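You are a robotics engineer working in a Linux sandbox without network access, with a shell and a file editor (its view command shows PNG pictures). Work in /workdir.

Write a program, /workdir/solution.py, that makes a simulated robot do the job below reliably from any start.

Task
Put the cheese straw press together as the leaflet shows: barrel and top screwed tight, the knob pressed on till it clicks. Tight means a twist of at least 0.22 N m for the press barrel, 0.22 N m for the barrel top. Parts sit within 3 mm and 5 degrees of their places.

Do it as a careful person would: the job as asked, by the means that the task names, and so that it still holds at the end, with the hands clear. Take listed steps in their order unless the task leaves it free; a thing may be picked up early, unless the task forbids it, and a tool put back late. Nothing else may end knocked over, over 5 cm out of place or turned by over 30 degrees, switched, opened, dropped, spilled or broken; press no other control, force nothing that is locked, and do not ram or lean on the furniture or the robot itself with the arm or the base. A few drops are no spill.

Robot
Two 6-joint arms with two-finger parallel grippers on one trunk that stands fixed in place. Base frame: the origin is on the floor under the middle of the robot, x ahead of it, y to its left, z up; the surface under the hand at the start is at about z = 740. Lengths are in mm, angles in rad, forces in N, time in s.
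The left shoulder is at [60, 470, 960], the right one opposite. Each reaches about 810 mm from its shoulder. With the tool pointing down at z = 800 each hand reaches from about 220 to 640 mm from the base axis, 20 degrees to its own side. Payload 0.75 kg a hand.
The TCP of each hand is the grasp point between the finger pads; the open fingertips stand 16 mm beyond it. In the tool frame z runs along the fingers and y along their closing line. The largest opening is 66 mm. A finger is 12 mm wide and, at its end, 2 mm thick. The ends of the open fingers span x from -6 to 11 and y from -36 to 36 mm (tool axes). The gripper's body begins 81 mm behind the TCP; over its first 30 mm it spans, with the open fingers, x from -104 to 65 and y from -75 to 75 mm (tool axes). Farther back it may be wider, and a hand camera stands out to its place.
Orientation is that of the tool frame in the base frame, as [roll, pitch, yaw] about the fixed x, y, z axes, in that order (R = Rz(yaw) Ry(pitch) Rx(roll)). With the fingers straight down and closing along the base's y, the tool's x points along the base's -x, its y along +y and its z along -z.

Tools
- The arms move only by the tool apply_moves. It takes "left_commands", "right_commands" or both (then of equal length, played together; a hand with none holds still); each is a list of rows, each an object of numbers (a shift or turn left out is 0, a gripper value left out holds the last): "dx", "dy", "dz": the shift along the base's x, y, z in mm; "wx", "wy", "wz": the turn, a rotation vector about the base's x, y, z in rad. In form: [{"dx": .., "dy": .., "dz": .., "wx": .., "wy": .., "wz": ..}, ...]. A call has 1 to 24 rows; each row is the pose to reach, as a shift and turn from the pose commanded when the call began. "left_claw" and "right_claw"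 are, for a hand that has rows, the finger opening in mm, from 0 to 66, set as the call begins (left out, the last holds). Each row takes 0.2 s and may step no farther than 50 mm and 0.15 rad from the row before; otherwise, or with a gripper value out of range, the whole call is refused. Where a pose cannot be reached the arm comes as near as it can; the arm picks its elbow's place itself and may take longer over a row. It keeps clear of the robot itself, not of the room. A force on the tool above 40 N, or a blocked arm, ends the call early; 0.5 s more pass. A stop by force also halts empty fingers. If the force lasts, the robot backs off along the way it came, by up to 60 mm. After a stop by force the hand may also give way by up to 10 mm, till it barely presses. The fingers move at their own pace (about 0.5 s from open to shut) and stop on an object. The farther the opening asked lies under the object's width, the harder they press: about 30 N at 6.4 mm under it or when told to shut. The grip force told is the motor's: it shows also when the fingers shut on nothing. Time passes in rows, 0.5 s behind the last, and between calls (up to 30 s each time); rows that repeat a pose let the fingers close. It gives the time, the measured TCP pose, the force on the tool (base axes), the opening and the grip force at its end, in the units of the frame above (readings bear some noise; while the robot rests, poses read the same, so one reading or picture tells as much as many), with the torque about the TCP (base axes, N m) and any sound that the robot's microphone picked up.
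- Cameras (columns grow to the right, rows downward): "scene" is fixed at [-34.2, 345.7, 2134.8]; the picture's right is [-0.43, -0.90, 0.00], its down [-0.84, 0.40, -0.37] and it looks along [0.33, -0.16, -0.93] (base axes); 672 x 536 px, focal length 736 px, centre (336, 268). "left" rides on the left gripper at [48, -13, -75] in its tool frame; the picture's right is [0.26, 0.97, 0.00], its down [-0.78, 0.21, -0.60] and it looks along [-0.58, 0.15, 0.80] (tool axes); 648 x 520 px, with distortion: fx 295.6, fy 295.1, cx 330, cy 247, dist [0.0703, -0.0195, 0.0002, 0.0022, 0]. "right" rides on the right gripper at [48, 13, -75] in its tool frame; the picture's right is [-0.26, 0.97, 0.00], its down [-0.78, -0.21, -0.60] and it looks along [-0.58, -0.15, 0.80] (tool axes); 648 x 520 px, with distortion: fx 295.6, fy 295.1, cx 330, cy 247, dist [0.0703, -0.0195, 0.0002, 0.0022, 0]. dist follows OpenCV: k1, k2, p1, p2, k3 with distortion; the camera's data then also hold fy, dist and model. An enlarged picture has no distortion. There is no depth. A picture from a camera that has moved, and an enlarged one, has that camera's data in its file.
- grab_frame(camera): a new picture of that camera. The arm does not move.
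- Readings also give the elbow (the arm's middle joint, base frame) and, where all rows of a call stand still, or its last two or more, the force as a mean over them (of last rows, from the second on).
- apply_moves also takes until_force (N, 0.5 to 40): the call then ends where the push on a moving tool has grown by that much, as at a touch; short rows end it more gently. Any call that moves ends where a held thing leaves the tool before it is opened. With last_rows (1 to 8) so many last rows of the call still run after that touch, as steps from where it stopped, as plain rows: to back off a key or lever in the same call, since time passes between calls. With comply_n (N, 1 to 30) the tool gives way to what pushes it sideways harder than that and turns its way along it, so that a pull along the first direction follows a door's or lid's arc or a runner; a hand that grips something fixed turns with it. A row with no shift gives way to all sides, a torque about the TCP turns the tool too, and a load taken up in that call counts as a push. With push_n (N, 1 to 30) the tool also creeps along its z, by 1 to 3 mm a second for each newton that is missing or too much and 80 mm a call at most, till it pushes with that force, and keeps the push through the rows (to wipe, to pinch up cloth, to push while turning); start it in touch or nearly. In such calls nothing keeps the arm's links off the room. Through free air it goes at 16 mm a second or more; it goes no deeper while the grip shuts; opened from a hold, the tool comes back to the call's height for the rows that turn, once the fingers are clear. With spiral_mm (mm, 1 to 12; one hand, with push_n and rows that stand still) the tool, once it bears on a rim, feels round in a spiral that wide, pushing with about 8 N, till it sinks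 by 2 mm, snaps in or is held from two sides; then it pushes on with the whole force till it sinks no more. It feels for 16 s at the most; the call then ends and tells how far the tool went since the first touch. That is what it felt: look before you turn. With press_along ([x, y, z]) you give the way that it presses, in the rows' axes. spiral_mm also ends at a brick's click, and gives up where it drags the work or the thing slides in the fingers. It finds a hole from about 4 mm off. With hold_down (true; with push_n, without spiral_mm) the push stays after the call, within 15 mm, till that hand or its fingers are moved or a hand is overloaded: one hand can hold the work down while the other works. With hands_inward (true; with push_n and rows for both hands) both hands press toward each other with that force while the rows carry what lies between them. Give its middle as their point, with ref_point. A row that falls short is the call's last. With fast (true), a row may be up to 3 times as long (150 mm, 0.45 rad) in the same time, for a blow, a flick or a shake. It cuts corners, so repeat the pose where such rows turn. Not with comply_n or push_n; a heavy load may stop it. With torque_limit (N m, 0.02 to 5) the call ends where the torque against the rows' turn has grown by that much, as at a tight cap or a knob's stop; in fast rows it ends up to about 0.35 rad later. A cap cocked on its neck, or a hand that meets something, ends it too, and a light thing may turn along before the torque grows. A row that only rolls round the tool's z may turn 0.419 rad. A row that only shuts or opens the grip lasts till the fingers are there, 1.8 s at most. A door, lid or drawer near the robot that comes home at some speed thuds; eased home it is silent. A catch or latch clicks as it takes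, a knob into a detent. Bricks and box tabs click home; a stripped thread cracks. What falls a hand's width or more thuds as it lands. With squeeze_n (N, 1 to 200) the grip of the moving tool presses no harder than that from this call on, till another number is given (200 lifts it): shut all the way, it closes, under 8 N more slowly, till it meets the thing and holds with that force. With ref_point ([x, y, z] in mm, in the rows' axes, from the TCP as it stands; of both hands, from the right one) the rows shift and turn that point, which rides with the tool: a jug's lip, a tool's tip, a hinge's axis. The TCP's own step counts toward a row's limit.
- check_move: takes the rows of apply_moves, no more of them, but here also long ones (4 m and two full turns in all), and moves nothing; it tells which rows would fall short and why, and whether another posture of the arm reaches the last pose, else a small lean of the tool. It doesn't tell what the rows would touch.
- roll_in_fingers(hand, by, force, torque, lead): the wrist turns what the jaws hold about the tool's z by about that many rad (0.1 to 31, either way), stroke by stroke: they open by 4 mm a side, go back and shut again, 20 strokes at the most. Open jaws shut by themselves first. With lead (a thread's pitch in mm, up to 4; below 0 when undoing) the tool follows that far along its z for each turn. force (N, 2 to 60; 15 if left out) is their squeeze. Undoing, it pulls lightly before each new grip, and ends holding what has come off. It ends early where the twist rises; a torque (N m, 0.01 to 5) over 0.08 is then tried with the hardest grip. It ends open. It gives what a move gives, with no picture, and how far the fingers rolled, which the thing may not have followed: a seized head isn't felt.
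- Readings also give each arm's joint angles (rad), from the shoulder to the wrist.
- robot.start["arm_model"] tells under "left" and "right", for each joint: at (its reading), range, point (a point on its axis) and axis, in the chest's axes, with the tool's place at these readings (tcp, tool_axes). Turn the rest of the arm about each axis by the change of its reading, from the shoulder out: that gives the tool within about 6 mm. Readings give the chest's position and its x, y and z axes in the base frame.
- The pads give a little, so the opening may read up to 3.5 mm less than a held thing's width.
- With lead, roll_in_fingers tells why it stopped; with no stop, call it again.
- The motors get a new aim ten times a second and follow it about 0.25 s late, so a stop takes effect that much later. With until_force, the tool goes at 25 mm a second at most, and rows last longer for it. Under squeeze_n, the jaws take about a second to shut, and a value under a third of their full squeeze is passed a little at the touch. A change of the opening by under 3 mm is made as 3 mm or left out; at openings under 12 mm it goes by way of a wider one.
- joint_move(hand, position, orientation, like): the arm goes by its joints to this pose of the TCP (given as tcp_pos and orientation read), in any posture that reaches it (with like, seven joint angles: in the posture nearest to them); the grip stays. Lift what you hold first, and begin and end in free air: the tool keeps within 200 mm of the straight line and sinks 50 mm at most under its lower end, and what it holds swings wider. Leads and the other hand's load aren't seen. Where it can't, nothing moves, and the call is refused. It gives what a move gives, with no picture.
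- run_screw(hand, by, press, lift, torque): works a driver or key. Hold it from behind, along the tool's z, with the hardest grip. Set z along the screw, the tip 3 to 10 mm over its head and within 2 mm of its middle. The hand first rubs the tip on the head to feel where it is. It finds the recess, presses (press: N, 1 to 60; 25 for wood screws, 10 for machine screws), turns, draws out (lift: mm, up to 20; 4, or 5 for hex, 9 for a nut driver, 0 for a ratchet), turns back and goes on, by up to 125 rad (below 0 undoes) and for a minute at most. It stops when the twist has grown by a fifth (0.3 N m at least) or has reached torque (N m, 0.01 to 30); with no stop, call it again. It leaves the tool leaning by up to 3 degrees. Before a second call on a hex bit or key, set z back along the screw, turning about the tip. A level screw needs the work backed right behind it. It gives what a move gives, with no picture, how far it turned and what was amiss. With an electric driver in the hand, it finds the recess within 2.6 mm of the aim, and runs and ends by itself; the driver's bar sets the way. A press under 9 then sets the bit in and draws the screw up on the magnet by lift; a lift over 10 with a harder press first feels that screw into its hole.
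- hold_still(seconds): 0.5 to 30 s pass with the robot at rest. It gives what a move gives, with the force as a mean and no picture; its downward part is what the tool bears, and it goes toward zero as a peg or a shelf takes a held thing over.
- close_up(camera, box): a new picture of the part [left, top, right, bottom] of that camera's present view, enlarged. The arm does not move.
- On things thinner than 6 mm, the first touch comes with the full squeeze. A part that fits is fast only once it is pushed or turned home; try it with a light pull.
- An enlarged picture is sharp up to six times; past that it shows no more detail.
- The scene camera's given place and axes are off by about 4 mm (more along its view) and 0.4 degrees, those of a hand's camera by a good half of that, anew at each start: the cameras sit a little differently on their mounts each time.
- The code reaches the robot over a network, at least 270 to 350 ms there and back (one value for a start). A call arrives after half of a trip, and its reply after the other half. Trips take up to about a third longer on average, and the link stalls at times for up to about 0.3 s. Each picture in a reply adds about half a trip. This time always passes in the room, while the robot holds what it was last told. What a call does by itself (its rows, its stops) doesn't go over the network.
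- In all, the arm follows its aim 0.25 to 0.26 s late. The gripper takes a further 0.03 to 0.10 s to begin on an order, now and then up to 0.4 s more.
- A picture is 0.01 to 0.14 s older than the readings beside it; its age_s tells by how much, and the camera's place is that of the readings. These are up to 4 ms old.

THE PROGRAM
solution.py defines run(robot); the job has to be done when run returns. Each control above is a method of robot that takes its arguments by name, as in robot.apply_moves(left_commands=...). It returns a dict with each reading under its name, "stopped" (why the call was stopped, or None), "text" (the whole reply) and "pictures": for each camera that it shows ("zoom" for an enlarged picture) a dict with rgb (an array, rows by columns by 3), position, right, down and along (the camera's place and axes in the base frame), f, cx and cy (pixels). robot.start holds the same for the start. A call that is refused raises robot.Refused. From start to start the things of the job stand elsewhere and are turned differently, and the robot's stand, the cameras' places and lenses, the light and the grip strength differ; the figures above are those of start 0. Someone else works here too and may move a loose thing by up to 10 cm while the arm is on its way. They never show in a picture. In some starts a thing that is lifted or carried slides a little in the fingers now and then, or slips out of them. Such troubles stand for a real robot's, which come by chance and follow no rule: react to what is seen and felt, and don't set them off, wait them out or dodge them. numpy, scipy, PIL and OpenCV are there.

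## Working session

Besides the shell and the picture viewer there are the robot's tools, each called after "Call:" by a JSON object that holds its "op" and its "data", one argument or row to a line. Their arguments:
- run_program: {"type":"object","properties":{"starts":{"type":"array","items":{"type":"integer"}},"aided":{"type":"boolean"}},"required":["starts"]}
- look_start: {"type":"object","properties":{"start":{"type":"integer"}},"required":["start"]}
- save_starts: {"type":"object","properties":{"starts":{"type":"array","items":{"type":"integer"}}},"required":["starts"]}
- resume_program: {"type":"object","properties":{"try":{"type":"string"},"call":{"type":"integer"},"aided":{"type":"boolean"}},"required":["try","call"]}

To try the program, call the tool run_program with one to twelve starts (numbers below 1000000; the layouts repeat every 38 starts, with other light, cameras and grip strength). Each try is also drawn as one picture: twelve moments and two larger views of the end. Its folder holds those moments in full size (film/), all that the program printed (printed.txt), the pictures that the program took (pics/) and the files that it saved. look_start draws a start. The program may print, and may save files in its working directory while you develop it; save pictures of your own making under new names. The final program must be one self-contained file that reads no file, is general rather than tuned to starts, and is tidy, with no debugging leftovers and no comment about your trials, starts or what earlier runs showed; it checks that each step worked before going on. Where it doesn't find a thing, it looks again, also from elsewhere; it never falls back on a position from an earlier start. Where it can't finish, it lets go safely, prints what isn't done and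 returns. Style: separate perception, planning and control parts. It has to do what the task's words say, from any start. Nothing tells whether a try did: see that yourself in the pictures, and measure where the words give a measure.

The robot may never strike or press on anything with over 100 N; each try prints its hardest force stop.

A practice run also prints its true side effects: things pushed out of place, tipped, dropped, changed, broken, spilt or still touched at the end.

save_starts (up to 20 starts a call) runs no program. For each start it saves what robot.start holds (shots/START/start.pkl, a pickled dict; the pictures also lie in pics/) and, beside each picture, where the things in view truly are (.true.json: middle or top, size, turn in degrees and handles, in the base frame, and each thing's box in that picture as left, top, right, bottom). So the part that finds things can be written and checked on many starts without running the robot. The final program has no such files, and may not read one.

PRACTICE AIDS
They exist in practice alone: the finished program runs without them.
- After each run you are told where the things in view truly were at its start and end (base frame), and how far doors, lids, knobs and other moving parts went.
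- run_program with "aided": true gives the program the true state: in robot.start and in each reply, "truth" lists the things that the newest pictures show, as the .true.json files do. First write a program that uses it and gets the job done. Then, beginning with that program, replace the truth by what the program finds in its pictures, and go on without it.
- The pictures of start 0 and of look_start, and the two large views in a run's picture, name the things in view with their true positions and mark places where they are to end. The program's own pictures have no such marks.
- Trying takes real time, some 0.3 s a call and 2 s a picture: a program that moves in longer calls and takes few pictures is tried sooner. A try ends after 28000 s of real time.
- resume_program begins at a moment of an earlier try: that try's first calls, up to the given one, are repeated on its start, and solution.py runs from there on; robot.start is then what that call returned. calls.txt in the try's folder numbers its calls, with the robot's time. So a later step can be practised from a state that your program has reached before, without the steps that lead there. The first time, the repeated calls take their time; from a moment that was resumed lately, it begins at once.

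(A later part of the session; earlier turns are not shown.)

```bash
cd /workdir; cat src/70_job.py
```

```text
# ======================================================================================
# The job
# ======================================================================================

PITCH, THREAD_STIFFNESS = 3.0, 1.5
SNUG, JUST_TIGHT, TIGHT = 0.13, 0.27, 0.32
STROKE, LONG_STEP, SHORT_STEP = 5.8, 0.72, 0.18
MARKERS = ("ring", "barrel", "top")


class Seat:
    """Heights of a part's foot over the ring's: where it enters, where it comes to rest, and where it ends.

    A part that the fingers cannot take all the way in is let go at a greater height.
    """

    def __init__(self, mouth, rest, home, let_go=None):
        self.mouth, self.rest, self.home, self.let_go = mouth, rest, home, let_go or rest


SEATS = {
    "ring": Seat(0.0, 0.0, 0.0),
    "die": Seat(36.0, 13.0, 13.0, let_go=31.0),
    "barrel": Seat(36.0, 34.0, 25.0),
    "plunger": Seat(135.0, 15.5, 15.5),
    "yoke": Seat(135.0, 113.5, 113.5),
    "top": Seat(167.5, 132.5, 123.5),
    "collar": Seat(179.0, 140.5, 140.5),
    "knob": Seat(179.0, 169.0, 168.0),
}


class Press:
    """The press, built up on its ring in the leaflet's order."""

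    def __init__(self, cell):
        self.cell, self.rig, self.parts = cell, cell.rig, cell.world.parts
        self.arm = cell.left
        self.fitted = cell.world.fitted
        self.site = None

    @property
    def loose(self):
        return [part for part in self.parts.values() if part not in self.fitted]

    @property
    def height(self):
        return max(SEATS[part.name].home + part.shape.height for part in self.fitted)

    def set_site(self, site):
        self.site = np.array(site)
        for part in self.fitted:
            part.stand_at(self.site + SEATS[part.name].home * UP)

    # ---- where the press stands ----

    def stacks(self, newest):
        """The ways the press may look while it is not known whether its newest part is on, and how far."""
        if newest is None:
            return [self.fitted]
        seat, axes = SEATS[newest.name], np.eye(3) if newest.frame is None else turn_onto(newest.frame[:3, 2], UP) @ newest.frame[:3, :3]
        return [self.fitted] + [self.fitted + [Part(newest.shape, pose(self.site + height * UP, axes))]
                                for height in {seat.rest, seat.home}]

    def sight(self, reach, newest=None):
        """Correct the site by a picture from where the left hand is; gives the picture, or None if the press is not in it."""
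        stacks, fits = self.stacks(newest), []
        markers = [[part for part in stack if part.name in MARKERS][-1] for stack in stacks]
        view = self.rig.look("left", np.vstack([part.rims for part in (markers[0], stacks[-1][-1])]), reach + 8.0)
        for stack, marker in zip(stacks, markers):
            screens = [part for part in (*stack, self.arm.held) if part is not marker and part is not None]
            fits.append(fit_upright(marker, view, screens, reach))
        fit = max(fits, key=merit)
        if merit(fit) < 0.4:
            return None
        self.set_site(np.append(fit.part.at(fit.part.shape.height)[:2], self.site[2]))
        return view

    def look_over(self, newest=None):
        """Look at the press from above with the empty hand, from farther off if it has been moved."""
        height = max(part.rims[:, 2].max() for part in self.stacks(newest)[-1] if part.name != "plunger") - self.site[2]
        for distance, reach in ((170.0, 9.0), (330.0, 125.0), (260.0, 40.0), (400.0, 125.0)):
            if not self.cell.go_and_see(self.arm, self.site + height * UP, (distance, distance + 60.0)):
                continue
            view = self.sight(reach, newest)
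            if view is not None and reach > 20.0:
                self.cell.go_and_see(self.arm, self.site + height * UP, (170.0, 230.0))
                view = self.sight(12.0, newest)
            if view is not None:
                return view
        raise Trouble("the press is not to be seen where it stood")

    def plan_holder(self, site, but=()):
        right = self.cell.right
        return best_aim(right, holder_aims(right.kin, site), self.cell.space(right, 66.0, but), margin=3.0)

    def is_in_reach(self, site):
        """Whether both hands can do their work at a site, once it is clear."""
        return (DOWN_REACH[0] - 6.0 < level_reach(self.arm.kin, site) < DOWN_REACH[1] + 6.0
                and abs(self.cell.world.board_gap(site)) > 33.0 and level_reach(self.cell.right.kin, site) < 790.0
                and self.plan_holder(site, list(self.parts.values())) is not None)

    def blockers(self, site, spare=0.0):
        column = site + np.outer(np.arange(5.0, 180.0, 10.0), UP)
        return [part for part in self.loose if part.name != "ring"
                and part.distance(column).min() < spare + (85.0 if part.rims[:, 2].max() > TABLE_Z + 90.0 else 42.0)]

    def suits(self, site):
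        return not self.blockers(site) and self.is_in_reach(site)

    def sites(self, others):
        """The best spots for the ring, with what speaks against each, counting the parts that are in the way."""
        cell = self.cell

        def drawback(spot):
            left, right = (level_reach(arm.kin, spot) for arm in cell.arms)
            return 2.0 * len(self.blockers(spot, 16.0)) + 0.015 * (
                max(0.0, abs(left - 430.0) - 60.0) + max(0.0, abs(right - 720.0) - 40.0)
                + max(0.0, cell.world.table_low[0] + 180.0 - spot[0]))

        spots = cheapest_first((cost + drawback(spot), spot) for cost, spot in free_spots(
            cell.world, self.parts["ring"], self.arm.kin, others))
        spots = (entry for entry in spots if all(self.is_in_reach(entry[1] + off * heading(0.8)) for off in (12.0, 0.0)))
        return list(itertools.islice(spots, 16))

    def free_sites(self):
        return [entry for entry in self.sites(self.cell.neighbours(self.parts["ring"])) if not self.blockers(entry[1], 10.0)]

    def found(self):
        """Have the ring stand where the press can be built on it, clearing a site first if few are free."""
        cell, ring = self.cell, self.parts["ring"]
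        for _ in range(10):
            if ring.tilt < 0.1 and self.suits(ring.frame[:3, 3]):
                cell.go_and_see(self.arm, ring.at(ring.shape.height), (160.0, 220.0, 300.0))
                if cell.inspect(self.arm, ring) and ring.tilt < 0.1 and self.suits(ring.frame[:3, 3]):
                    self.fitted.append(ring)
                    return self.set_site(ring.frame[:3, 3])
            elif len(self.free_sites()) < 3 and any(cell.take_away(part, site) for _, site in self.sites([])[::3]
                                                    for part in self.blockers(site, 16.0)):
                continue
            elif cell.is_covered(ring, self.loose) or not cell.restand(ring, self.free_sites):
                cell.shift_aside(ring, self.loose)
        raise Trouble("the ring cannot be stood where both hands reach it")

    # ---- putting a part on ----

    def present(self, part):
        """Hold the part beside the press, and see how it lies in the fingers and where the press stands."""
        cell, arm, seat = self.cell, self.arm, SEATS[part.name]
        rise = self.height + 12.0 - seat.let_go
        laden, asides = cell.space(arm), {}

        def can_look(aim):
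            for lift, side in itertools.product((8.0, 70.0, 130.0), (65.0, -80.0)):
                for joints in postures(arm.kin, shifted(aim.tool, (rise + lift) * UP + side * aim.tool[:3, 1]), arm.joints)[:1]:
                    if laden.clearance([joints])[0] > 16.0:
                        asides[aim.tool.tobytes()] = joints
                        return True
            return False

        aims = list(placing_aims(arm.kin, arm.hold, self.site + seat.let_go * UP, rise * UP))
        for aim in aims if part.shape.wings is not None else ():
            aim.cost += 3.0 * abs((aim.tool @ arm.hold)[:3, 0] @ heading(bearing(cell.right.kin, self.site)))
        plan = best_aim(arm, aims, cell.space(arm, arm.wide, self.fitted, laden=False), margin=3.0, usable=can_look)
        if plan is None:
            raise Trouble("there is no room to put the %s on" % part.name)
        cell.travel(arm, asides[plan.tool.tobytes()])
        cell.measure_hold(arm)
        if transform(inverse(arm.hold), PAD)[2] < GRIPS[part.name].fitting - 6.0 or arm.hold[2, 2] > -0.96:
            raise Trouble("the %s has shifted too far in the fingers" % part.name)
        if self.sight(9.0) is None and self.sight(30.0) is None:
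            raise Trouble("the press is not where it stood")

    def sink(self, tool, seat, feel):
        """Lower the held part from its seat's mouth, given the tool's pose for height 0; False if it jams."""
        arm = self.arm
        for height in np.arange(seat.mouth - 8.0, seat.let_go + 4.0, -30.0):
            goal = shifted(tool, height * UP)
            if arm.advance(goal, -UP) > 4.5 and not (feel and arm.feel_in(goal)):
                return False
        goal, beyond = shifted(tool, seat.let_go * UP), 2.0 * (seat.let_go == seat.rest)
        short = arm.advance(goal, -UP, beyond)
        if short > 1.8:
            short = arm.advance(goal, -UP, beyond + min(short + 1.0, 5.0))
        return short < np.clip((seat.mouth - seat.let_go) / 2.0, 3.0, 5.5) or (feel and arm.feel_in(goal))

    def put_on(self, part):
        arm, seat = self.arm, SEATS[part.name]
        for attempt in range(3):
            self.present(part)
            tool = upright_tool(arm.tool, arm.hold, self.site)
            clear = shifted(tool, (self.height + 12.0) * UP)
            self.cell.go(arm, arm.joints_for(clear, arm.joints))
            arm.line_up(shifted(tool, (seat.mouth + 5.0) * UP), -UP)
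            self.rig.sounds.clear()
            self.cell.check_hold(arm)
            if self.sink(tool, seat, attempt > 0):
                return self.cell.release(arm)
            print("The %s does not go in; trying again." % part.name)
            arm.glide(clear)
        raise Trouble("the %s does not go in" % part.name)

    def height_of(self, part):
        """How high the part's foot is on the press, or None if it does not sit on it straight."""
        seat = SEATS[part.name]
        view = self.look_over(part)
        if part.name == "die":
            height, worth = star_height(pose(self.site), view, np.arange(8.0, 45.0))
            if worth > 0.3:
                part.frame = pose(self.site + (height - 1.0) * UP)
            return height - 1.0 if worth > 0.3 else None
        fit = fit_on_axis(part.shape, self.site, {seat.rest, seat.home}, view, self.fitted)
        if merit(fit) < 0.33 or norm((fit.part.middle - self.site)[:2]) > 4.0 or fit.part.tilt > 0.1:
            return None
        part.frame = fit.part.frame
        return part.frame[2, 3] - self.site[2]

    # ---- making parts fast ----

    def take_rim(self, part, centred):
        """Grip a part that stands on the press, the wrist wound back for a full stroke.

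        Either the wrist's axis lies on the part's, or the middle of the pads does, which holds better.
        """
        arm, grip = self.arm, GRIPS[part.name]
        for attempt in range(3):
            joints = arm.joints_for(pose(part.at(grip.fitting + PAD[2] + 1.5 * attempt), tool_axes(0.0)), arm.resting)
            joints[5] = -arm.kin.sense * STROKE / 2.0
            tool = arm.kin.forward(joints) @ pose([-PAD[0] * centred, 0.0, 0.0])
            if norm((tool - arm.tool)[:3, 3]) > 20.0:
                self.cell.travel(arm, arm.joints_for(shifted(tool, 40.0 * UP), joints), 66.0)
            else:
                arm.follow(joint_path(arm.joints, arm.joints_for(shifted(tool, 12.0 * UP), joints)))
            arm.line_up(tool, -UP, 1.2)
            if arm.grip(grip.width):
                return
            arm.let_go()
        raise Trouble("the %s cannot be gripped to turn it" % part.name)

    def twist(self, tool, first, last, push):
        """Turn the gripped part on from one angle to another, pushing it down; gives the twist that it then takes."""
        arm = self.arm
        rows = 6 if push > 20.0 or last - first > 0.4 else 3
        arm.bear_down([tool @ pose(axes=rot_z(turn)) for turn in np.linspace(first, last, rows + 1)[1:]], push)
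        readings = [-arm.torque @ arm.tool[:3, 2]]
        while np.mean(readings) > SNUG and len(readings) < 3:
            self.rig.call("hold_still", seconds=0.5)
            readings.append(-arm.torque @ arm.tool[:3, 2])
        return float(np.mean(readings))

    def stroke(self, free_turn, push, snug_push):
        """Turn the gripped part as far as the wrist goes, or till it is tight; gives the turn and the greatest twist.

        Past the turn that is surely free, the steps are short.  Where the hand bears down harder once the
        part is snug, the table holds the press against the twist.
        """
        arm = self.arm
        tool, width, turned, twists = arm.tool, arm.opening, 0.0, [0.0]
        while twists[-1] < TIGHT and min(twists[-5:]) < SNUG and arm.opening > width - 2.5:
            if twists[-1] > SNUG:
                step, force = (TIGHT + 0.06 - twists[-1]) / THREAD_STIFFNESS, snug_push
            else:
                step, force = LONG_STEP if turned + LONG_STEP < free_turn else SHORT_STEP, push
            if turned + step > STROKE:
                break
            twists.append(self.twist(tool, turned, turned + step, force))
            turned += step
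        if snug_push > push:
            arm.bear_down([tool @ pose(axes=rot_z(turned + 0.03 * row)) for row in range(4)], 0.0)
        arm.let_go()
        return turned, max(twists)

    def screw(self, part, push, snug_push):
        """Screw a part down stroke by stroke until it is tight, never twisting it back."""
        arm, seat, twists = self.arm, SEATS[part.name], [0.0]
        arm.wide = 66.0
        while len(twists) < 9 and max(twists) < TIGHT and min(twists[-3:]) < JUST_TIGHT:
            self.take_rim(part, twists[-1] > SNUG + 0.06)
            gap = part.frame[2, 3] - self.site[2] - seat.home
            turned, twist = self.stroke(2 * math.pi * (gap - 1.2) / PITCH, push, snug_push)
            twists.append(twist)
            sunk = min(PITCH * turned / (2 * math.pi), gap)
            guess = Part(part.shape, shifted(part.frame, -sunk * UP))
            fit = fit_upright(guess, self.rig.look("left", guess.rims, 12.0), self.fitted, 9.0, rise=1.0)
            part.frame = fit.part.frame if merit(fit) > 0.33 else guess.frame
            self.set_site(np.append(part.at(part.shape.height)[:2], self.site[2]))
        arm.back_off(UP, STAND_OFF)
        if max(twists) < JUST_TIGHT:
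            raise Trouble("the %s does not get tight" % part.name)
        print("The %s is tight at %.2f N m." % (part.name, max(twists)))

    def steady(self):
        """Hold the barrel from the side with the right hand."""
        cell, right = self.cell, self.cell.right
        for _ in range(3):
            plan = self.plan_holder(self.site)
            if plan is not None:
                break
            cell.shift_aside(self.parts["ring"], [part for part in self.loose if part.name != "top"])
        else:
            raise Trouble("the right hand cannot get at the barrel")
        right.wide, barrel = 66.0, self.parts["barrel"]
        cell.travel(right, plan.before, 66.0)
        plan.notes.update(hold=inverse(plan.tool) @ barrel.frame, width=GRIPS["barrel"].width)
        cell.close_in(barrel, plan, watch=False)

    @property
    def clicked(self):
        return any("snap" in sound or "click" in sound for sound in self.rig.sounds)

    def push_home(self, knob):
        """Press on the knob with shut fingers, harder each time, until it clicks."""
        arm = self.arm
        tool = pose(knob.at(knob.shape.height + FINGERTIP), tool_axes(bearing(arm.kin, self.site)))
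        tool = shifted(tool, -PAD[0] * tool[:3, 0])
        self.cell.travel(arm, arm.joints_for(shifted(tool, 30.0 * UP), arm.resting), 0.0)
        arm.line_up(shifted(tool, 6.0 * UP), -UP)
        arm.advance(tool, -UP, 2.0)
        for force in (18.0, 25.0, 30.0, 34.0):
            if not self.clicked:
                arm.bear_down([tool] * 5, force)
        arm.bear_down([tool] * 3, 0.0)
        arm.back_off(UP, STAND_OFF)
        if not self.clicked:
            raise Trouble("the knob does not click")

    def fasten(self, part):
        cell = self.cell
        if part.name == "barrel":
            self.screw(part, 15.0, 31.0)
        elif part.name == "top":
            self.steady()
            try:
                self.screw(part, 5.0, 5.0)
            finally:
                cell.right.held = None
            cell.release(cell.right)
        elif part.name == "knob" and not self.clicked:
            self.push_home(part)

    # ---- the steps ----

    def add(self, part, again):
        """Put a part on the press and make it fast; after a mishap, first see whether it is on already."""
        cell, seat = self.cell, SEATS[part.name]
        height = self.height_of(part) if again else None
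        if height is None or height > seat.rest + 4.0:
            cell.search()
            if len(self.fitted) == 1 and not self.suits(self.site):
                self.fitted.clear()
                self.found()
            cell.fetch(part, self.loose)
            self.put_on(part)
            height = self.height_of(part)
        if height is None or height > seat.rest + 4.0:
            raise Trouble("the %s does not sit right" % part.name)
        if part.name in ("barrel", "top", "knob"):
            self.fasten(part)
            height = self.height_of(part)
            if height is None or abs(height - seat.home) > 3.5:
                raise Trouble("the %s has not gone home" % part.name)
        self.fitted.append(part)
        self.set_site(self.site)

    def step(self, part):
        for attempt in range(7):
            try:
                if attempt:
                    self.cell.recover()
                if part.name == "ring":
                    self.cell.search()
                    self.found()
                else:
                    self.add(part, attempt > 0)
                return print("The %s is in place." % part.name)
            except Trouble as trouble:
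                print("Trouble with the %s: %s." % (part.name, trouble))
        raise Trouble("the %s could not be put on" % part.name)


def run(robot):
    cell = Cell(robot)
    press = Press(cell)
    try:
        cell.calibrate()
        cell.survey()
        for name in SEATS:
            press.step(cell.world.parts[name])
        print("The press is put together.")
    except (Trouble, robot.Refused) as trouble:
        print("Stopping: %s.  Not done: %s." % (trouble, ", ".join(part.name for part in press.loose)))
        with contextlib.suppress(Trouble, robot.Refused):
            cell.recover()
    for arm in cell.arms:
        with contextlib.suppress(Trouble, robot.Refused):
            cell.rest(arm)
```

```bash
cd /workdir; cat src/65_cell.py
```

```text
# ======================================================================================
# Control: getting about, looking for things and handling loose parts
# ======================================================================================

class Cell:
    """The two arms at the table.  One works at a time; the other rests unless it holds something."""

    def __init__(self, robot):
        self.rig, self.world = Rig(robot), World()
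        self.left, self.right = self.arms = [self.rig.arms[hand] for hand in HANDS]
        self.page = None
        self.last_seen = {}
        for arm in self.arms:
            arm.resting = resting_joints(arm, self.world.obstacles(), self.rig.camera_frame("scene")[:3, 3])

    # ---- getting about ----

    def other(self, arm):
        return self.right if arm is self.left else self.left

    def space(self, arm, opening=None, but=(), laden=True, now=False, berth=0.0):
        """The room for an arm: as it is now, or once the other arm has made way."""
        other = self.other(arm)
        body = Balls(other.body(other.joints if now or other.held is not None else other.resting))
        load = transform(arm.hold, arm.held.shape.rims) if laden and arm.held is not None else None
        return Space(arm, self.world.obstacles([*but, arm.held], berth) + [body], opening, load)

    def neighbours(self, *but):
        return [part for part in self.world.parts.values() if part.frame is not None and part not in but]

    def crowd(self, part):
        return [other for other in self.neighbours(part) if other.distance(part.rims).min() < 60.0]

    def go(self, arm, joints, claw=None):
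        path = plan_route(self.space(arm, max(claw or 0.0, arm.opening), now=True), arm.joints, joints)
        if path is None:
            raise Trouble("there is no free way for the %s arm" % arm.hand)
        arm.traverse(path, claw)

    def rest(self, arm):
        if np.abs(arm.joints - arm.resting).max() > 0.08:
            self.go(arm, arm.resting)

    def travel(self, arm, joints, claw=None):
        if self.other(arm).held is None:
            self.rest(self.other(arm))
        self.go(arm, joints, claw)

    def go_and_see(self, arm, point, distances, **options):
        """Take a hand's camera to where it sees a point, from the least distance that there is room for."""
        for distance in distances:
            for joints in vantages(self.space(arm, 66.0), arm.joints, point, distance, **options):
                self.travel(arm, joints, 66.0)
                return True
        return False

    def go_near(self, point, distances):
        """Have the nearer free hand see a point; gives its arm, or None."""
        def effort(arm):
            return norm(point - arm.kin.shoulder) + 0.3 * norm(point - arm.tool[:3, 3])

        return next((arm for arm in sorted(self.arms, key=effort)
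                     if arm.held is None and self.go_and_see(arm, point, distances)), None)

    # ---- finding out where things are ----

    def calibrate(self):
        """Look at the leaflet from many postures, and work out the arms' and cameras' errors from that."""
        for arm in self.arms:
            self.rest(arm)
        whole = self.rig.look("scene")
        sheet = guess_leaflet(whole)
        corners = [[x * LEAFLET_WIDTH, y * LEAFLET_LENGTH, 0.0] for x in (-0.5, 0.5) for y in (0.0, 1.0)]
        reference = self.rig.look("scene", transform(sheet, corners), 40.0)
        views = []
        for attempt in range(3):
            for arm in self.arms:
                for joints in leaflet_stations(self.space(arm), sheet, 10, attempt):
                    with contextlib.suppress(Trouble):
                        self.travel(arm, joints)
                        views.append(self.rig.look(arm.hand))
            matches = match_print(reference, views, sheet)
            if min(sum(match[0].camera == hand for match in matches) for hand in HANDS) < 6:
                continue
            self.rig.scene_error, page, misfit = calibrate(reference, matches, {a.hand: a.kin for a in self.arms}, sheet)
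            if misfit < 0.4:
                whole.frame = whole.read_frame @ self.rig.scene_error
                self.place_leaflet(centre_leaflet(page, [match[0] for match in matches] + [whole]))
                return
        raise Trouble("the cameras could not be calibrated on the leaflet")

    def place_leaflet(self, page):
        self.page = page
        self.world.leaflet = Block(page @ pose([0.0, LEAFLET_LENGTH / 2.0, -100.0]),
                                   [LEAFLET_WIDTH + 20.0, LEAFLET_LENGTH + 20.0, 210.0])

    def wide_look(self, camera, points=None, margin=0.0):
        """A picture to search in, with the arms and the leaflet left out."""
        view = self.rig.look(camera, points, margin)
        view.cover(leaflet_corners(self.page))
        for arm in self.arms:
            if arm.hand != camera:
                view.cover_balls(arm.body(arm.joints))
        return view

    def scene_views(self):
        for arm in self.arms:
            self.rest(arm)
        return [self.wide_look("scene", [x, y, TABLE_Z + 20.0], 170.0) for x in (370.0, 620.0)
                for y in (-280.0, 0.0, 280.0, 560.0)]

    def hand_view(self, point, distances, points=None, margin=0.0):
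        """A picture of a place by the nearer free hand, in a list that is empty if neither gets there."""
        arm = self.go_near(point, distances)
        return [] if arm is None else [self.wide_look(arm.hand, points, margin)]

    def survey(self):
        """Find the table, the boards and all the parts."""
        views = self.scene_views()
        for arm, places in ((self.right, ((340, -200), (600, -200), (330, 0))),
                            (self.left, ((340, 500), (600, 500), (600, 150), (340, 150)))):
            for x, y in places:
                point = np.array([x, y, TABLE_Z])
                swing = bearing(arm.kin, point)
                if self.go_and_see(arm, point, (400.0,), swings=(-swing, 0.0, -swing / 2.0)):
                    views.append(self.wide_look(arm.hand))
        self.rig.wood = wood_shades(views)
        for view in views:
            view.wood = self.rig.wood[view.camera]
        self.world.table_low, self.world.table_high = find_table(views)
        self.world.boards = find_boards(views, self.world)
        self.search(views)

    def lose(self, part):
        self.last_seen[part.name], part.frame = part.middle, None

    def search(self, views=()):
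        """Look, from more and more places, until every part is found."""
        views, tried, area = list(views), [], None
        for attempt in range(16):
            missing = [name for name, part in self.world.parts.items() if part.frame is None]
            for name, fit in find_parts(missing, views, self.world, area).items() if views else ():
                if merit(fit) < SURE_FIT:
                    views += self.hand_view(fit.part.middle, (230.0, 300.0, 380.0), fit.part.rims, 30.0)
                    fit = refit(fit.part, views[-1:], self.world)
                if fit is not None and merit(fit) > POOR_FIT:
                    self.world.parts[name].frame = fit.part.frame
                    missing.remove(name)
            if not missing:
                return
            if attempt % 6 == 2:
                views, area = views[-4:] + self.scene_views(), None
            else:
                tried.append(least_seen(views, self.world, self.last_seen.get(missing[0]), tried))
                views += self.hand_view(tried[-1], (340.0, 420.0))
                area = (tried[-1][:2] - 240.0, tried[-1][:2] + 240.0)
        raise Trouble("the %s cannot be found" % " and the ".join(missing))

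    def inspect(self, arm, part):
        """Look closely at a part; if it has gone, search for it.  Tells whether it lay where it was thought to."""
        view = self.rig.look(arm.hand, part.rims, 14.0)
        fit = refit(part, [view], self.world, self.crowd(part))
        if fit is not None:
            part.frame = fit.part.frame
            return True
        self.lose(part)
        self.search()
        return norm(part.middle - self.last_seen[part.name]) < 6.0

    def measure_hold(self, arm):
        """See how the part lies in the fingers."""
        self.check_hold(arm)
        view = self.rig.look(arm.hand, arm.held.rims, 10.0)
        view.doubt = 0.1
        fit = fit_held(arm.held, view)
        if fit.score > 0.33:
            arm.hold = inverse(view.tool) @ fit.part.frame
            arm.held.frame = arm.tool @ arm.hold

    def check_hold(self, arm):
        if arm.held is not None and arm.opening < arm.width - 6.0:
            part, arm.held = arm.held, None
            self.lose(part)
            raise Trouble("the %s has slipped out of the fingers" % part.name)

    # ---- handling loose parts ----

    def plan_grasp(self, arm, part, aims, width, usable=None):
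        shun = [Berth(other, BERTH * (other in self.world.fitted)) for other in self.neighbours(part)]
        shun += self.world.boards * bool(part.rims[:, 2].min() < TABLE_Z + 5.0)
        return best_aim(arm, aims, self.space(arm, opening_for(width), berth=2.0), shun, usable=usable)

    def plan_fitting_grasp(self, part):
        """The left hand's grasp from straight above the part's top, with which it is put on."""
        grip = GRIPS[part.name]
        if squared_frame(part, self.left.kin)[2, 2] < 0.75:
            return None
        return self.plan_grasp(self.left, part, grasp_aims(part, self.left.kin, (0.0,), (grip.fitting,), grip.width), grip.width)

    def plan_moving_grasp(self, part, spots):
        """A grasp by either hand after which the part can be stood on one of some spots, or be handed over."""
        grip, upright = GRIPS[part.name], squared_frame(part, self.left.kin)[2, 2]
        plans = []
        for arm in self.arms:
            if upright < -0.75 and grip.upturned is not None:
                aims = grasp_aims(part, arm.kin, [math.pi - lean for lean in STANDING_LEANS[:4]], (grip.upturned,),
                                  grip.upturned_width)
                plans.append(self.plan_grasp(arm, part, aims, grip.upturned_width))
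                continue
            space, known = self.space(arm, opening_for(grip.width), but=[part], berth=BERTH), {}

            def can_stand(aim):
                if aim.notes["kind"] not in known:
                    known[aim.notes["kind"]] = plan_standing(arm, aim.notes["hold"], spots, space) is not None
                return known[aim.notes["kind"]]

            heights = grip.moving if upright < 0.75 or part.name != "plunger" else (grip.fitting,) + grip.moving
            aims = grasp_aims(part, arm.kin, STANDING_LEANS if upright > 0.75 else LYING_LEANS, heights, grip.width)
            plans.append(self.plan_grasp(arm, part, aims, grip.width, can_stand))
        return min(filter(None, plans), key=lambda plan: plan.cost, default=None)

    def plan_any_grasp(self, part):
        """A grasp from whichever side a hand gets at the part."""
        grip = GRIPS[part.name]
        choices = [(grip.moving, grip.width)] + [((grip.upturned,), grip.upturned_width)] * (grip.upturned is not None)
        plans = [self.plan_grasp(arm, part, skewed(grasp_aims(part, arm.kin, ANY_LEANS, heights, width)), width)
                 for arm in self.arms for heights, width in choices]
        return min(filter(None, plans), key=lambda plan: plan.cost, default=None)

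    def look_closely(self, part):
        """Go and see a part with the nearer free hand."""
        arm = self.go_near(part.middle, (170.0, 230.0, 300.0))
        if arm is not None:
            self.inspect(arm, part)

    def pick(self, part, planner):
        """Go to the part, look at it again and take it, as a planner says; gives the arm, or None for no grasp."""
        def is_near(plan):
            return (plan is not None and plan.arm is arm and np.abs(plan.before - arm.joints).max() < 0.3
                    and norm((arm.tool - arm.kin.forward(plan.before))[:3, 3]) < 14.0)

        for _ in range(6):
            grasp = planner()
            if grasp is None:
                return None
            arm = grasp.arm
            arm.wide = opening_for(grasp.notes["width"])
            self.travel(arm, grasp.before, arm.wide)
            if not self.inspect(arm, part):
                continue
            grasp = planner()
            if is_near(grasp) and self.close_in(part, grasp):
                arm.follow(raised(arm.kin, arm.joints, LIFT) or raised(arm.kin, arm.joints, LIFT / 3.0) or [arm.joints], BRISK)
                self.check_hold(arm)
                return arm
        raise Trouble("the %s does not stay where it is seen" % part.name)

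    def close_in(self, part, grasp, watch=True):
        """From just before a grasp, go in and shut the fingers; False if a last look shows that the part has gone."""
        arm, way = grasp.arm, -unit(grasp.back)
        arm.line_up(shifted(grasp.tool, -28.0 * way), way, 1.0)
        if watch and not is_still_there(part, self.rig.look(arm.hand, part.rims, 14.0), self.crowd(part)):
            arm.back_off(-way, STAND_OFF - 28.0)
            return False
        short = arm.advance(grasp.tool, way)
        if short > 1.5:
            short = arm.advance(grasp.tool, way, min(short + 1.0, 4.0))
        if short > 4.0:
            raise Trouble("the fingers do not get round the %s" % part.name)
        if not arm.grip(grasp.notes["width"]):
            raise Trouble("the fingers shut to %.0f mm on the %s" % (arm.opening, part.name))
        slip = transform(inverse(arm.tool), grasp.tool[:3, 3]) * [1.0, 0.0, 1.0]
        arm.held, arm.hold, arm.width = part, shifted(grasp.notes["hold"], slip), arm.opening
        part.frame = arm.tool @ arm.hold
        return True

    def spots_for(self, part, arm=None):
        return free_spots(self.world, part, (arm or self.left).kin, self.neighbours(part))

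    def halfway_spots(self, part):
        """Places for a part that is taken towards the left hand in more than one go."""
        kin = self.left.kin
        stands = part.tilt < 0.3 and all(arm.held is not part for arm in self.arms)
        return free_spots(self.world, part, kin, self.neighbours(part), level_reach(kin, part.middle) - 50.0 if stands else 1e3)

    def stand(self, arm, spots):
        """Stand the held part upright on one of some spots, and let go of it."""
        part = arm.held
        self.measure_hold(arm)
        space = self.space(arm, arm.wide, laden=False, berth=BERTH)
        plans = (plan_standing(arm, arm.hold, [(cost, spot + gap * UP) for cost, spot in choice], space, self.neighbours(part))
                 for choice in (spots, self.halfway_spots(part)) for gap in (0.0, 2.5, 5.0))
        plan = next(filter(None, plans), None)
        if plan is None:
            raise Trouble("there is no way to stand the %s up" % part.name)
        self.travel(arm, plan.before)
        self.measure_hold(arm)
        self.set_down(arm, upright_tool(arm.tool, arm.hold, plan.notes["place"]))
        part.stand_at(np.append(part.frame[:2, 3], self.world.floors(part.middle, 0.0)[0]))

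    def plan_laying(self, arm):
        """How to lay the held part down, best so that the hand can then take it the right way to stand it up."""
        part, grip = arm.held, GRIPS[arm.held.name]
        space = self.space(arm, arm.wide, laden=False, berth=BERTH)

        def can_take(aim):
            aims = grasp_aims(aim.notes["laid"], arm.kin, LYING_LEANS[1:2], grip.moving[:1], grip.width, (0.0, math.pi))
            return best_aim(arm, aims, space) is not None

        aims = list(laying_aims(self.world, part, arm.hold, self.spots_for(part, arm), self.neighbours(part)))
        return best_aim(arm, aims, space, self.neighbours(part), usable=can_take) or best_aim(arm, aims, space, margin=-3.0)

    def lay_down(self, arm):
        self.measure_hold(arm)
        part, plan = arm.held, self.plan_laying(arm)
        if plan is None:
            raise Trouble("there is no place to lay the %s down" % part.name)
        self.travel(arm, plan.before)
        self.measure_hold(arm)
        laid = plan.notes["laid"]
        axes = turn_onto(part.frame[:3, 2], laid.frame[:3, 2]) @ part.frame[:3, :3]
        self.set_down(arm, pose(laid.frame[:3, 3], axes) @ inverse(arm.hold))

    def set_down(self, arm, tool):
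        """Lower the held part till it bears on the table, which is sooner if it has slid in the fingers."""
        arm.line_up(shifted(tool, 32.0 * UP), -UP, 3.0)
        if not any(arm.advance(shifted(tool, height * UP), -UP) > 3.5 and arm.force[2] > 8.0 for height in (20.0, 9.0)):
            if arm.advance(tool, -UP, 1.5) > 1.0 and arm.force[2] < 8.0:
                arm.advance(tool, -UP, 4.0)
        self.release(arm)

    def release(self, arm):
        self.check_hold(arm)
        arm.let_go()
        arm.back_off(-arm.tool[:3, 2], STAND_OFF)

    def hand_over(self, giver):
        """Pass a part that is held by its foot to the other hand, which takes it by its top."""
        part, taker = giver.held, self.other(giver)
        grip = GRIPS[part.name]
        taker.wide = opening_for(grip.width)

        def plan_taking(frame, tool):
            return best_aim(taker, taking_aims(frame, tool, grip), Space(taker, self.world.obstacles([part]), taker.wide))

        self.measure_hold(giver)
        plan = best_aim(giver, giving_aims(giver.hold, taker), self.space(giver), margin=30.0,
                        usable=lambda aim: plan_taking(aim.notes["frame"], aim.tool) is not None)
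        if plan is None:
            raise Trouble("there is no way to hand the %s over" % part.name)
        self.travel(giver, plan.before)
        giver.glide(plan.tool)
        for _ in range(2):
            self.measure_hold(giver)
            grasp = plan_taking(part.frame, giver.tool)
            if grasp is None:
                raise Trouble("the other hand cannot reach the %s" % part.name)
            self.travel(taker, grasp.before, taker.wide)
        fit = Fit(part, [self.rig.look(taker.hand, part.rims, 10.0)], pose_spread(1.5, 0.02)).settle(ROUGH_REACHES[3:])
        self.close_in(part, (fit.score > 0.4 and plan_taking(fit.part.frame, giver.tool)) or grasp, watch=False)
        self.release(giver)
        self.rest(giver)

    def restand(self, part, spots):
        """Stand a part upright on one of the spots that a function gives, or get a step nearer to that.

        Tells whether the part could be taken at all.
        """
        for choice in (spots, lambda: self.halfway_spots(part)):
            arm = self.pick(part, lambda: self.plan_moving_grasp(part, choice()))
            if arm is not None:
                if arm.hold[2, 2] > 0.5:
                    self.hand_over(arm)
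                    arm = self.other(arm)
                self.stand(arm, choice())
                return True
        arm = self.pick(part, lambda: self.plan_any_grasp(part)) if 0.7 < part.tilt < 2.4 else None
        if arm is not None:
            self.lay_down(arm)
        return arm is not None

    def take_away(self, part, place):
        """Stand a part well away from a place and from where it is; tells whether it could be taken."""
        return self.restand(part, lambda: [(cost, spot) for cost, spot in self.spots_for(part)
                                           if min(norm(spot - place), norm(spot - part.middle) + 50.0) > 150.0])

    def shift_aside(self, part, loose):
        """Stand the loose part that lies nearest to a part elsewhere."""
        gaps = cheapest_first((other.distance(part.rims).min(), other) for other in loose if other is not part)
        if not any(self.take_away(other, part.middle) for gap, other in gaps if gap < 150.0):
            raise Trouble("there is no way to get at the %s" % part.name)

    @staticmethod
    def is_covered(part, loose):
        """Whether another loose part leans on this one."""
        return any(other is not part and other.tilt > 0.1 and other.distance(part.rims).min() < 4.0
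                   and other.middle[2] > part.middle[2] for other in loose)

    def fetch(self, part, loose):
        """Get a part into the left hand, held from straight above its top."""
        for attempt in range(6):
            covered = self.is_covered(part, loose)
            if not covered and self.pick(part, lambda: self.plan_fitting_grasp(part)):
                return
            if not covered and self.restand(part, lambda: self.spots_for(part)):
                continue
            if attempt % 2 == 0:
                self.look_closely(part)
            else:
                self.shift_aside(part, loose)
        raise Trouble("the %s cannot be taken from above" % part.name)

    def recover(self):
        """Get both hands empty and clear, and find again what has been lost."""
        self.rig.call("hold_still", seconds=0.8)
        for arm in self.arms:
            with contextlib.suppress(Trouble):
                self.check_hold(arm)
            if arm.held is None:
                arm.let_go()
            if self.space(arm, laden=False).clearance([arm.joints])[0] < 25.0 or arm.held is not None:
                arm.back_off(UP if arm.held is not None else -arm.tool[:3, 2], STAND_OFF)
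        for arm in self.arms:
            if arm.held is not None:
                try:
                    self.stand(arm, self.spots_for(arm.held))
                except Trouble:
                    self.check_hold(arm)
                    self.lay_down(arm)
```

Call:
{"op": "run_program", "data": {
  "starts": [51,39,54,55,56,57,76,77],
  "aided": true
}}

```text
start 51: the program ran to its end; ended at 913 s after 436 calls; force stops 0; side effects: none; picture: runs/040_start51/film.png
truly, at the start (base frame, mm): press foot ring middle [435.0, 250.0, 758.0], turned -93.0 degrees; star die middle [331.0, 196.0, 746.0], turned -75.0 degrees; plunger middle [391.0, -289.0, 753.0], turned 136.0 degrees; finger yoke middle [462.0, 660.0, 755.0], turned -177.0 degrees; stop collar middle [443.0, 83.0, 749.0], turned -126.0 degrees; press barrel middle [340.0, 338.0, 795.0], turned 148.0 degrees; barrel top middle [548.0, 267.0, 748.0], turned 43.0 degrees; palm knob middle [417.0, 144.0, 755.0], turned -34.0 degrees; maple board middle [439.0, -57.0, 745.0], turned -93.0 degrees; maple board middle [410.0, 579.0, 745.0], turned -78.0 degrees; leaflet middle [764.0, 248.0, 873.0], turned -103.0 degrees
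truly, at the end (base frame, mm): press foot ring middle [410.0, 172.0, 758.0], turned 162.0 degrees; star die middle [410.0, 172.0, 759.0], turned -165.0 degrees; finger yoke middle [410.0, 172.0, 858.0], turned 132.0 degrees; stop collar middle [410.0, 172.0, 889.0], turned -23.0 degrees; press barrel middle [410.0, 172.0, 820.0], turned 32.0 degrees; barrel top middle [410.0, 172.0, 871.0], turned -4.0 degrees; palm knob middle [410.0, 172.0, 923.0], turned -32.0 degrees; maple board middle [410.0, 579.0, 745.0], turned -78.0 degrees
 380 The barrel is tight at 0.35 N m.
 742 The top is tight at 0.43 N m.
 908 The press is put together.
 913 cpu 42 calls 436 MB 224

start 39: the program ran to its end; ended at 975 s after 460 calls; force stops 0; side effects: none; picture: runs/040_start39/film.png
truly, at the start (base frame, mm): press foot ring middle [491.0, 119.0, 758.0], turned -80.0 degrees; star die middle [445.0, 43.0, 746.0], turned -83.0 degrees; plunger middle [619.0, -193.0, 822.0], turned -167.0 degrees; finger yoke middle [334.0, 137.0, 745.0], turned -160.0 degrees; stop collar middle [306.0, -229.0, 759.0], turned -71.0 degrees; press barrel middle [570.0, 495.0, 805.0], turned 132.0 degrees; barrel top middle [370.0, -117.0, 758.0], turned 59.0 degrees; palm knob middle [586.0, 48.0, 755.0], turned 43.0 degrees; maple board middle [441.0, -162.0, 745.0], turned -85.0 degrees
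truly, at the end (base frame, mm): press foot ring middle [451.0, 153.0, 758.0], turned 162.0 degrees; star die middle [451.0, 153.0, 759.0], turned -131.0 degrees; plunger middle [451.0, 153.0, 837.0], turned -107.0 degrees; finger yoke middle [452.0, 153.0, 858.0], turned -40.0 degrees; stop collar middle [451.0, 152.0, 889.0], turned -42.0 degrees; press barrel middle [451.0, 153.0, 820.0], turned 2.0 degrees; barrel top middle [451.0, 153.0, 871.0], turned 98.0 degrees; palm knob middle [451.0, 153.0, 923.0], turned 149.0 degrees; maple board middle [470.0, 467.0, 745.0], turned -85.0 degrees
  84 Trouble with the ring: the left hand was stopped: stopped in row 6 (left hand): the held thing left the tool.
 394 The barrel is tight at 0.32 N m.
 790 The top is tight at 0.44 N m.
 969 The press is put together.
 975 cpu 50 calls 460 MB 234

start 54: the program ran to its end; ended at 1220 s after 534 calls; force stops 0; side effects: none; picture: runs/040_start54/film.png
truly, at the start (base frame, mm): press foot ring middle [426.0, 109.0, 758.0], turned -91.0 degrees; star die middle [516.0, 214.0, 746.0], turned -31.0 degrees; plunger middle [466.0, -213.0, 832.0], turned -63.0 degrees; finger yoke middle [394.0, 554.0, 753.0], turned -11.0 degrees; stop collar middle [593.0, -257.0, 752.0], turned -88.0 degrees; press barrel middle [595.0, 289.0, 766.0], turned 87.0 degrees; barrel top middle [360.0, 32.0, 748.0], turned 176.0 degrees; palm knob middle [308.0, -91.0, 765.0], turned -145.0 degrees; maple board middle [420.0, -169.0, 745.0], turned -90.0 degrees
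truly, at the end (base frame, mm): press foot ring middle [416.0, 123.0, 758.0], turned -165.0 degrees; plunger middle [416.0, 122.0, 837.0], turned -10.0 degrees; finger yoke middle [416.0, 123.0, 858.0], turned -38.0 degrees; stop collar middle [416.0, 123.0, 889.0], turned -80.0 degrees; press barrel middle [416.0, 123.0, 820.0], turned 64.0 degrees; barrel top middle [416.0, 123.0, 871.0], turned -128.0 degrees; palm knob middle [416.0, 122.0, 923.0], turned -156.0 degrees; maple board middle [364.0, 423.0, 745.0], turned -93.0 degrees
 564 The barrel is tight at 0.33 N m.
 674 Trouble with the yoke: the fingers shut to 0 mm on the yoke.
 962 The top is tight at 0.42 N m.
1215 The press is put together.
1220 cpu 56 calls 534 MB 242

start 55: the program ran to its end; ended at 999 s after 446 calls; force stops 0; side effects: none; picture: runs/040_start55/film.png
truly, at the start (base frame, mm): press foot ring middle [421.0, 280.0, 758.0], turned -57.0 degrees; star die middle [329.0, 642.0, 756.0], turned -86.0 degrees; plunger middle [289.0, -54.0, 832.0], turned -13.0 degrees; finger yoke middle [519.0, 518.0, 755.0], turned -134.0 degrees; stop collar middle [536.0, 124.0, 754.0], turned -114.0 degrees; press barrel middle [460.0, 740.0, 805.0], turned -74.0 degrees; barrel top middle [531.0, 358.0, 748.0], turned 0.0 degrees; palm knob middle [360.0, 120.0, 765.0], turned 108.0 degrees; maple board middle [439.0, 6.0, 745.0], turned -101.0 degrees; maple board middle [427.0, 626.0, 745.0], turned -80.0 degrees; leaflet middle [755.0, 318.0, 873.0], turned -86.0 degrees
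truly, at the end (base frame, mm): press foot ring middle [327.0, 233.0, 758.0], turned -146.0 degrees; finger yoke middle [327.0, 233.0, 858.0], turned 156.0 degrees; stop collar middle [327.0, 233.0, 889.0], turned 138.0 degrees; press barrel middle [327.0, 233.0, 820.0], turned 129.0 degrees; barrel top middle [327.0, 233.0, 871.0], turned -54.0 degrees; palm knob middle [328.0, 233.0, 923.0], turned 116.0 degrees; maple board middle [427.0, 626.0, 745.0], turned -80.0 degrees
 540 The barrel is tight at 0.34 N m.
 876 The top is tight at 0.38 N m.
 994 The press is put together.
 999 cpu 44 calls 446 MB 247

start 56: the program ran to its end; ended at 1177 s after 555 calls; force stops 0; side effects: none; picture: runs/040_start56/film.png
truly, at the start (base frame, mm): press foot ring middle [441.0, 119.0, 758.0], turned -63.0 degrees; star die middle [464.0, 335.0, 756.0], turned 0.0 degrees; plunger middle [607.0, -55.0, 832.0], turned -32.0 degrees; finger yoke middle [412.0, 488.0, 755.0], turned 13.0 degrees; stop collar middle [569.0, 78.0, 749.0], turned -10.0 degrees; press barrel middle [598.0, 227.0, 795.0], turned -42.0 degrees; barrel top middle [349.0, 72.0, 748.0], turned -19.0 degrees; palm knob middle [518.0, -238.0, 765.0], turned -122.0 degrees; maple board middle [421.0, 428.0, 745.0], turned -90.0 degrees; maple board middle [451.0, -139.0, 745.0], turned -96.0 degrees; leaflet middle [770.0, 162.0, 873.0], turned -84.0 degrees
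truly, at the end (base frame, mm): press foot ring middle [440.0, 137.0, 758.0], turned -114.0 degrees; star die middle [441.0, 137.0, 759.0], turned -69.0 degrees; plunger middle [440.0, 137.0, 837.0], turned 11.0 degrees; finger yoke middle [440.0, 137.0, 858.0], turned -39.0 degrees; stop collar middle [440.0, 137.0, 889.0], turned 77.0 degrees; press barrel middle [440.0, 137.0, 820.0], turned -113.0 degrees; barrel top middle [440.0, 137.0, 871.0], turned 11.0 degrees; palm knob middle [440.0, 137.0, 923.0], turned -66.0 degrees; maple board middle [421.0, 428.0, 745.0], turned -90.0 degrees
 234 Trouble with the die: the press is not where it stood.
 585 The barrel is tight at 0.35 N m.
 962 The top is tight at 0.48 N m.
1171 The press is put together.
1176 cpu 47 calls 555 MB 234

start 57: the program ran to its end; ended at 1070 s after 469 calls; force stops 0; side effects: none; picture: runs/040_start57/film.png
truly, at the start (base frame, mm): press foot ring middle [416.0, 160.0, 758.0], turned -77.0 degrees; star die middle [354.0, 323.0, 746.0], turned 108.0 degrees; plunger middle [550.0, -108.0, 832.0], turned 76.0 degrees; finger yoke middle [479.0, 412.0, 755.0], turned -49.0 degrees; stop collar middle [404.0, -216.0, 759.0], turned 21.0 degrees; press barrel middle [575.0, 267.0, 795.0], turned 109.0 degrees; barrel top middle [307.0, 117.0, 748.0], turned -118.0 degrees; palm knob middle [341.0, -153.0, 765.0], turned -19.0 degrees; maple board middle [438.0, -99.0, 745.0], turned -92.0 degrees; maple board middle [357.0, 499.0, 745.0], turned -92.0 degrees; leaflet middle [762.0, 171.0, 873.0], turned -92.0 degrees
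truly, at the end (base frame, mm): press foot ring middle [411.0, 174.0, 758.0], turned -154.0 degrees; star die middle [411.0, 174.0, 759.0], turned 29.0 degrees; plunger middle [411.0, 174.0, 837.0], turned 96.0 degrees; finger yoke middle [411.0, 174.0, 858.0], turned -39.0 degrees; stop collar middle [411.0, 174.0, 889.0], turned 42.0 degrees; press barrel middle [411.0, 174.0, 820.0], turned 5.0 degrees; barrel top middle [411.0, 174.0, 871.0], turned -93.0 degrees; palm knob middle [411.0, 174.0, 923.0], turned 21.0 degrees; maple board middle [357.0, 499.0, 745.0], turned -92.0 degrees
 504 The barrel is tight at 0.36 N m.
 872 The top is tight at 0.59 N m.
1065 The press is put together.
1070 cpu 44 calls 469 MB 240

start 76: the program ran to its end; ended at 1116 s after 498 calls; force stops 0; side effects: none; picture: runs/040_start76/film.png
truly, at the start (base frame, mm): press foot ring middle [461.0, 155.0, 758.0], turned -87.0 degrees; star die middle [545.0, 423.0, 756.0], turned -83.0 degrees; plunger middle [382.0, -104.0, 832.0], turned -62.0 degrees; finger yoke middle [393.0, 593.0, 755.0], turned 165.0 degrees; stop collar middle [383.0, 134.0, 749.0], turned -165.0 degrees; press barrel middle [573.0, 252.0, 795.0], turned -56.0 degrees; barrel top middle [392.0, 252.0, 748.0], turned 139.0 degrees; palm knob middle [569.0, -10.0, 765.0], turned -165.0 degrees; maple board middle [450.0, -100.0, 745.0], turned -92.0 degrees; maple board middle [459.0, 514.0, 745.0], turned -74.0 degrees
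truly, at the end (base frame, mm): press foot ring middle [446.0, 167.0, 758.0], turned 174.0 degrees; star die middle [446.0, 167.0, 759.0], turned 144.0 degrees; plunger middle [446.0, 167.0, 837.0], turned 12.0 degrees; finger yoke middle [446.0, 167.0, 858.0], turned 145.0 degrees; stop collar middle [446.0, 167.0, 889.0], turned -110.0 degrees; press barrel middle [446.0, 167.0, 820.0], turned -180.0 degrees; barrel top middle [446.0, 167.0, 871.0], turned -14.0 degrees; palm knob middle [446.0, 167.0, 923.0], turned -122.0 degrees; maple board middle [459.0, 514.0, 745.0], turned -74.0 degrees
 541 The barrel is tight at 0.33 N m.
 915 The top is tight at 0.49 N m.
1110 The press is put together.
1116 cpu 42 calls 498 MB 233

start 77: the program ran to its end; ended at 1224 s after 549 calls; force stops 0; side effects: none; picture: runs/040_start77/film.png
truly, at the start (base frame, mm): press foot ring middle [491.0, 119.0, 758.0], turned -80.0 degrees; star die middle [445.0, 43.0, 746.0], turned -83.0 degrees; plunger middle [619.0, -193.0, 822.0], turned -167.0 degrees; finger yoke middle [334.0, 137.0, 745.0], turned -160.0 degrees; stop collar middle [306.0, -229.0, 759.0], turned -71.0 degrees; press barrel middle [570.0, 495.0, 805.0], turned 132.0 degrees; barrel top middle [370.0, -117.0, 758.0], turned 59.0 degrees; palm knob middle [586.0, 48.0, 755.0], turned 43.0 degrees; maple board middle [441.0, -162.0, 745.0], turned -85.0 degrees
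truly, at the end (base frame, mm): press foot ring middle [345.0, 58.0, 758.0], turned 169.0 degrees; star die middle [345.0, 58.0, 759.0], turned 168.0 degrees; plunger middle [345.0, 58.0, 837.0], turned -155.0 degrees; finger yoke middle [346.0, 58.0, 858.0], turned 144.0 degrees; stop collar middle [345.0, 58.0, 889.0], turned 136.0 degrees; press barrel middle [345.0, 58.0, 820.0], turned -31.0 degrees; barrel top middle [345.0, 58.0, 871.0], turned 146.0 degrees; palm knob middle [345.0, 58.0, 923.0], turned -93.0 degrees; maple board middle [470.0, 467.0, 745.0], turned -85.0 degrees
 533 The barrel is tight at 0.34 N m.
 979 The top is tight at 0.43 N m.
1218 The press is put together.
1224 cpu 69 calls 549 MB 237
```

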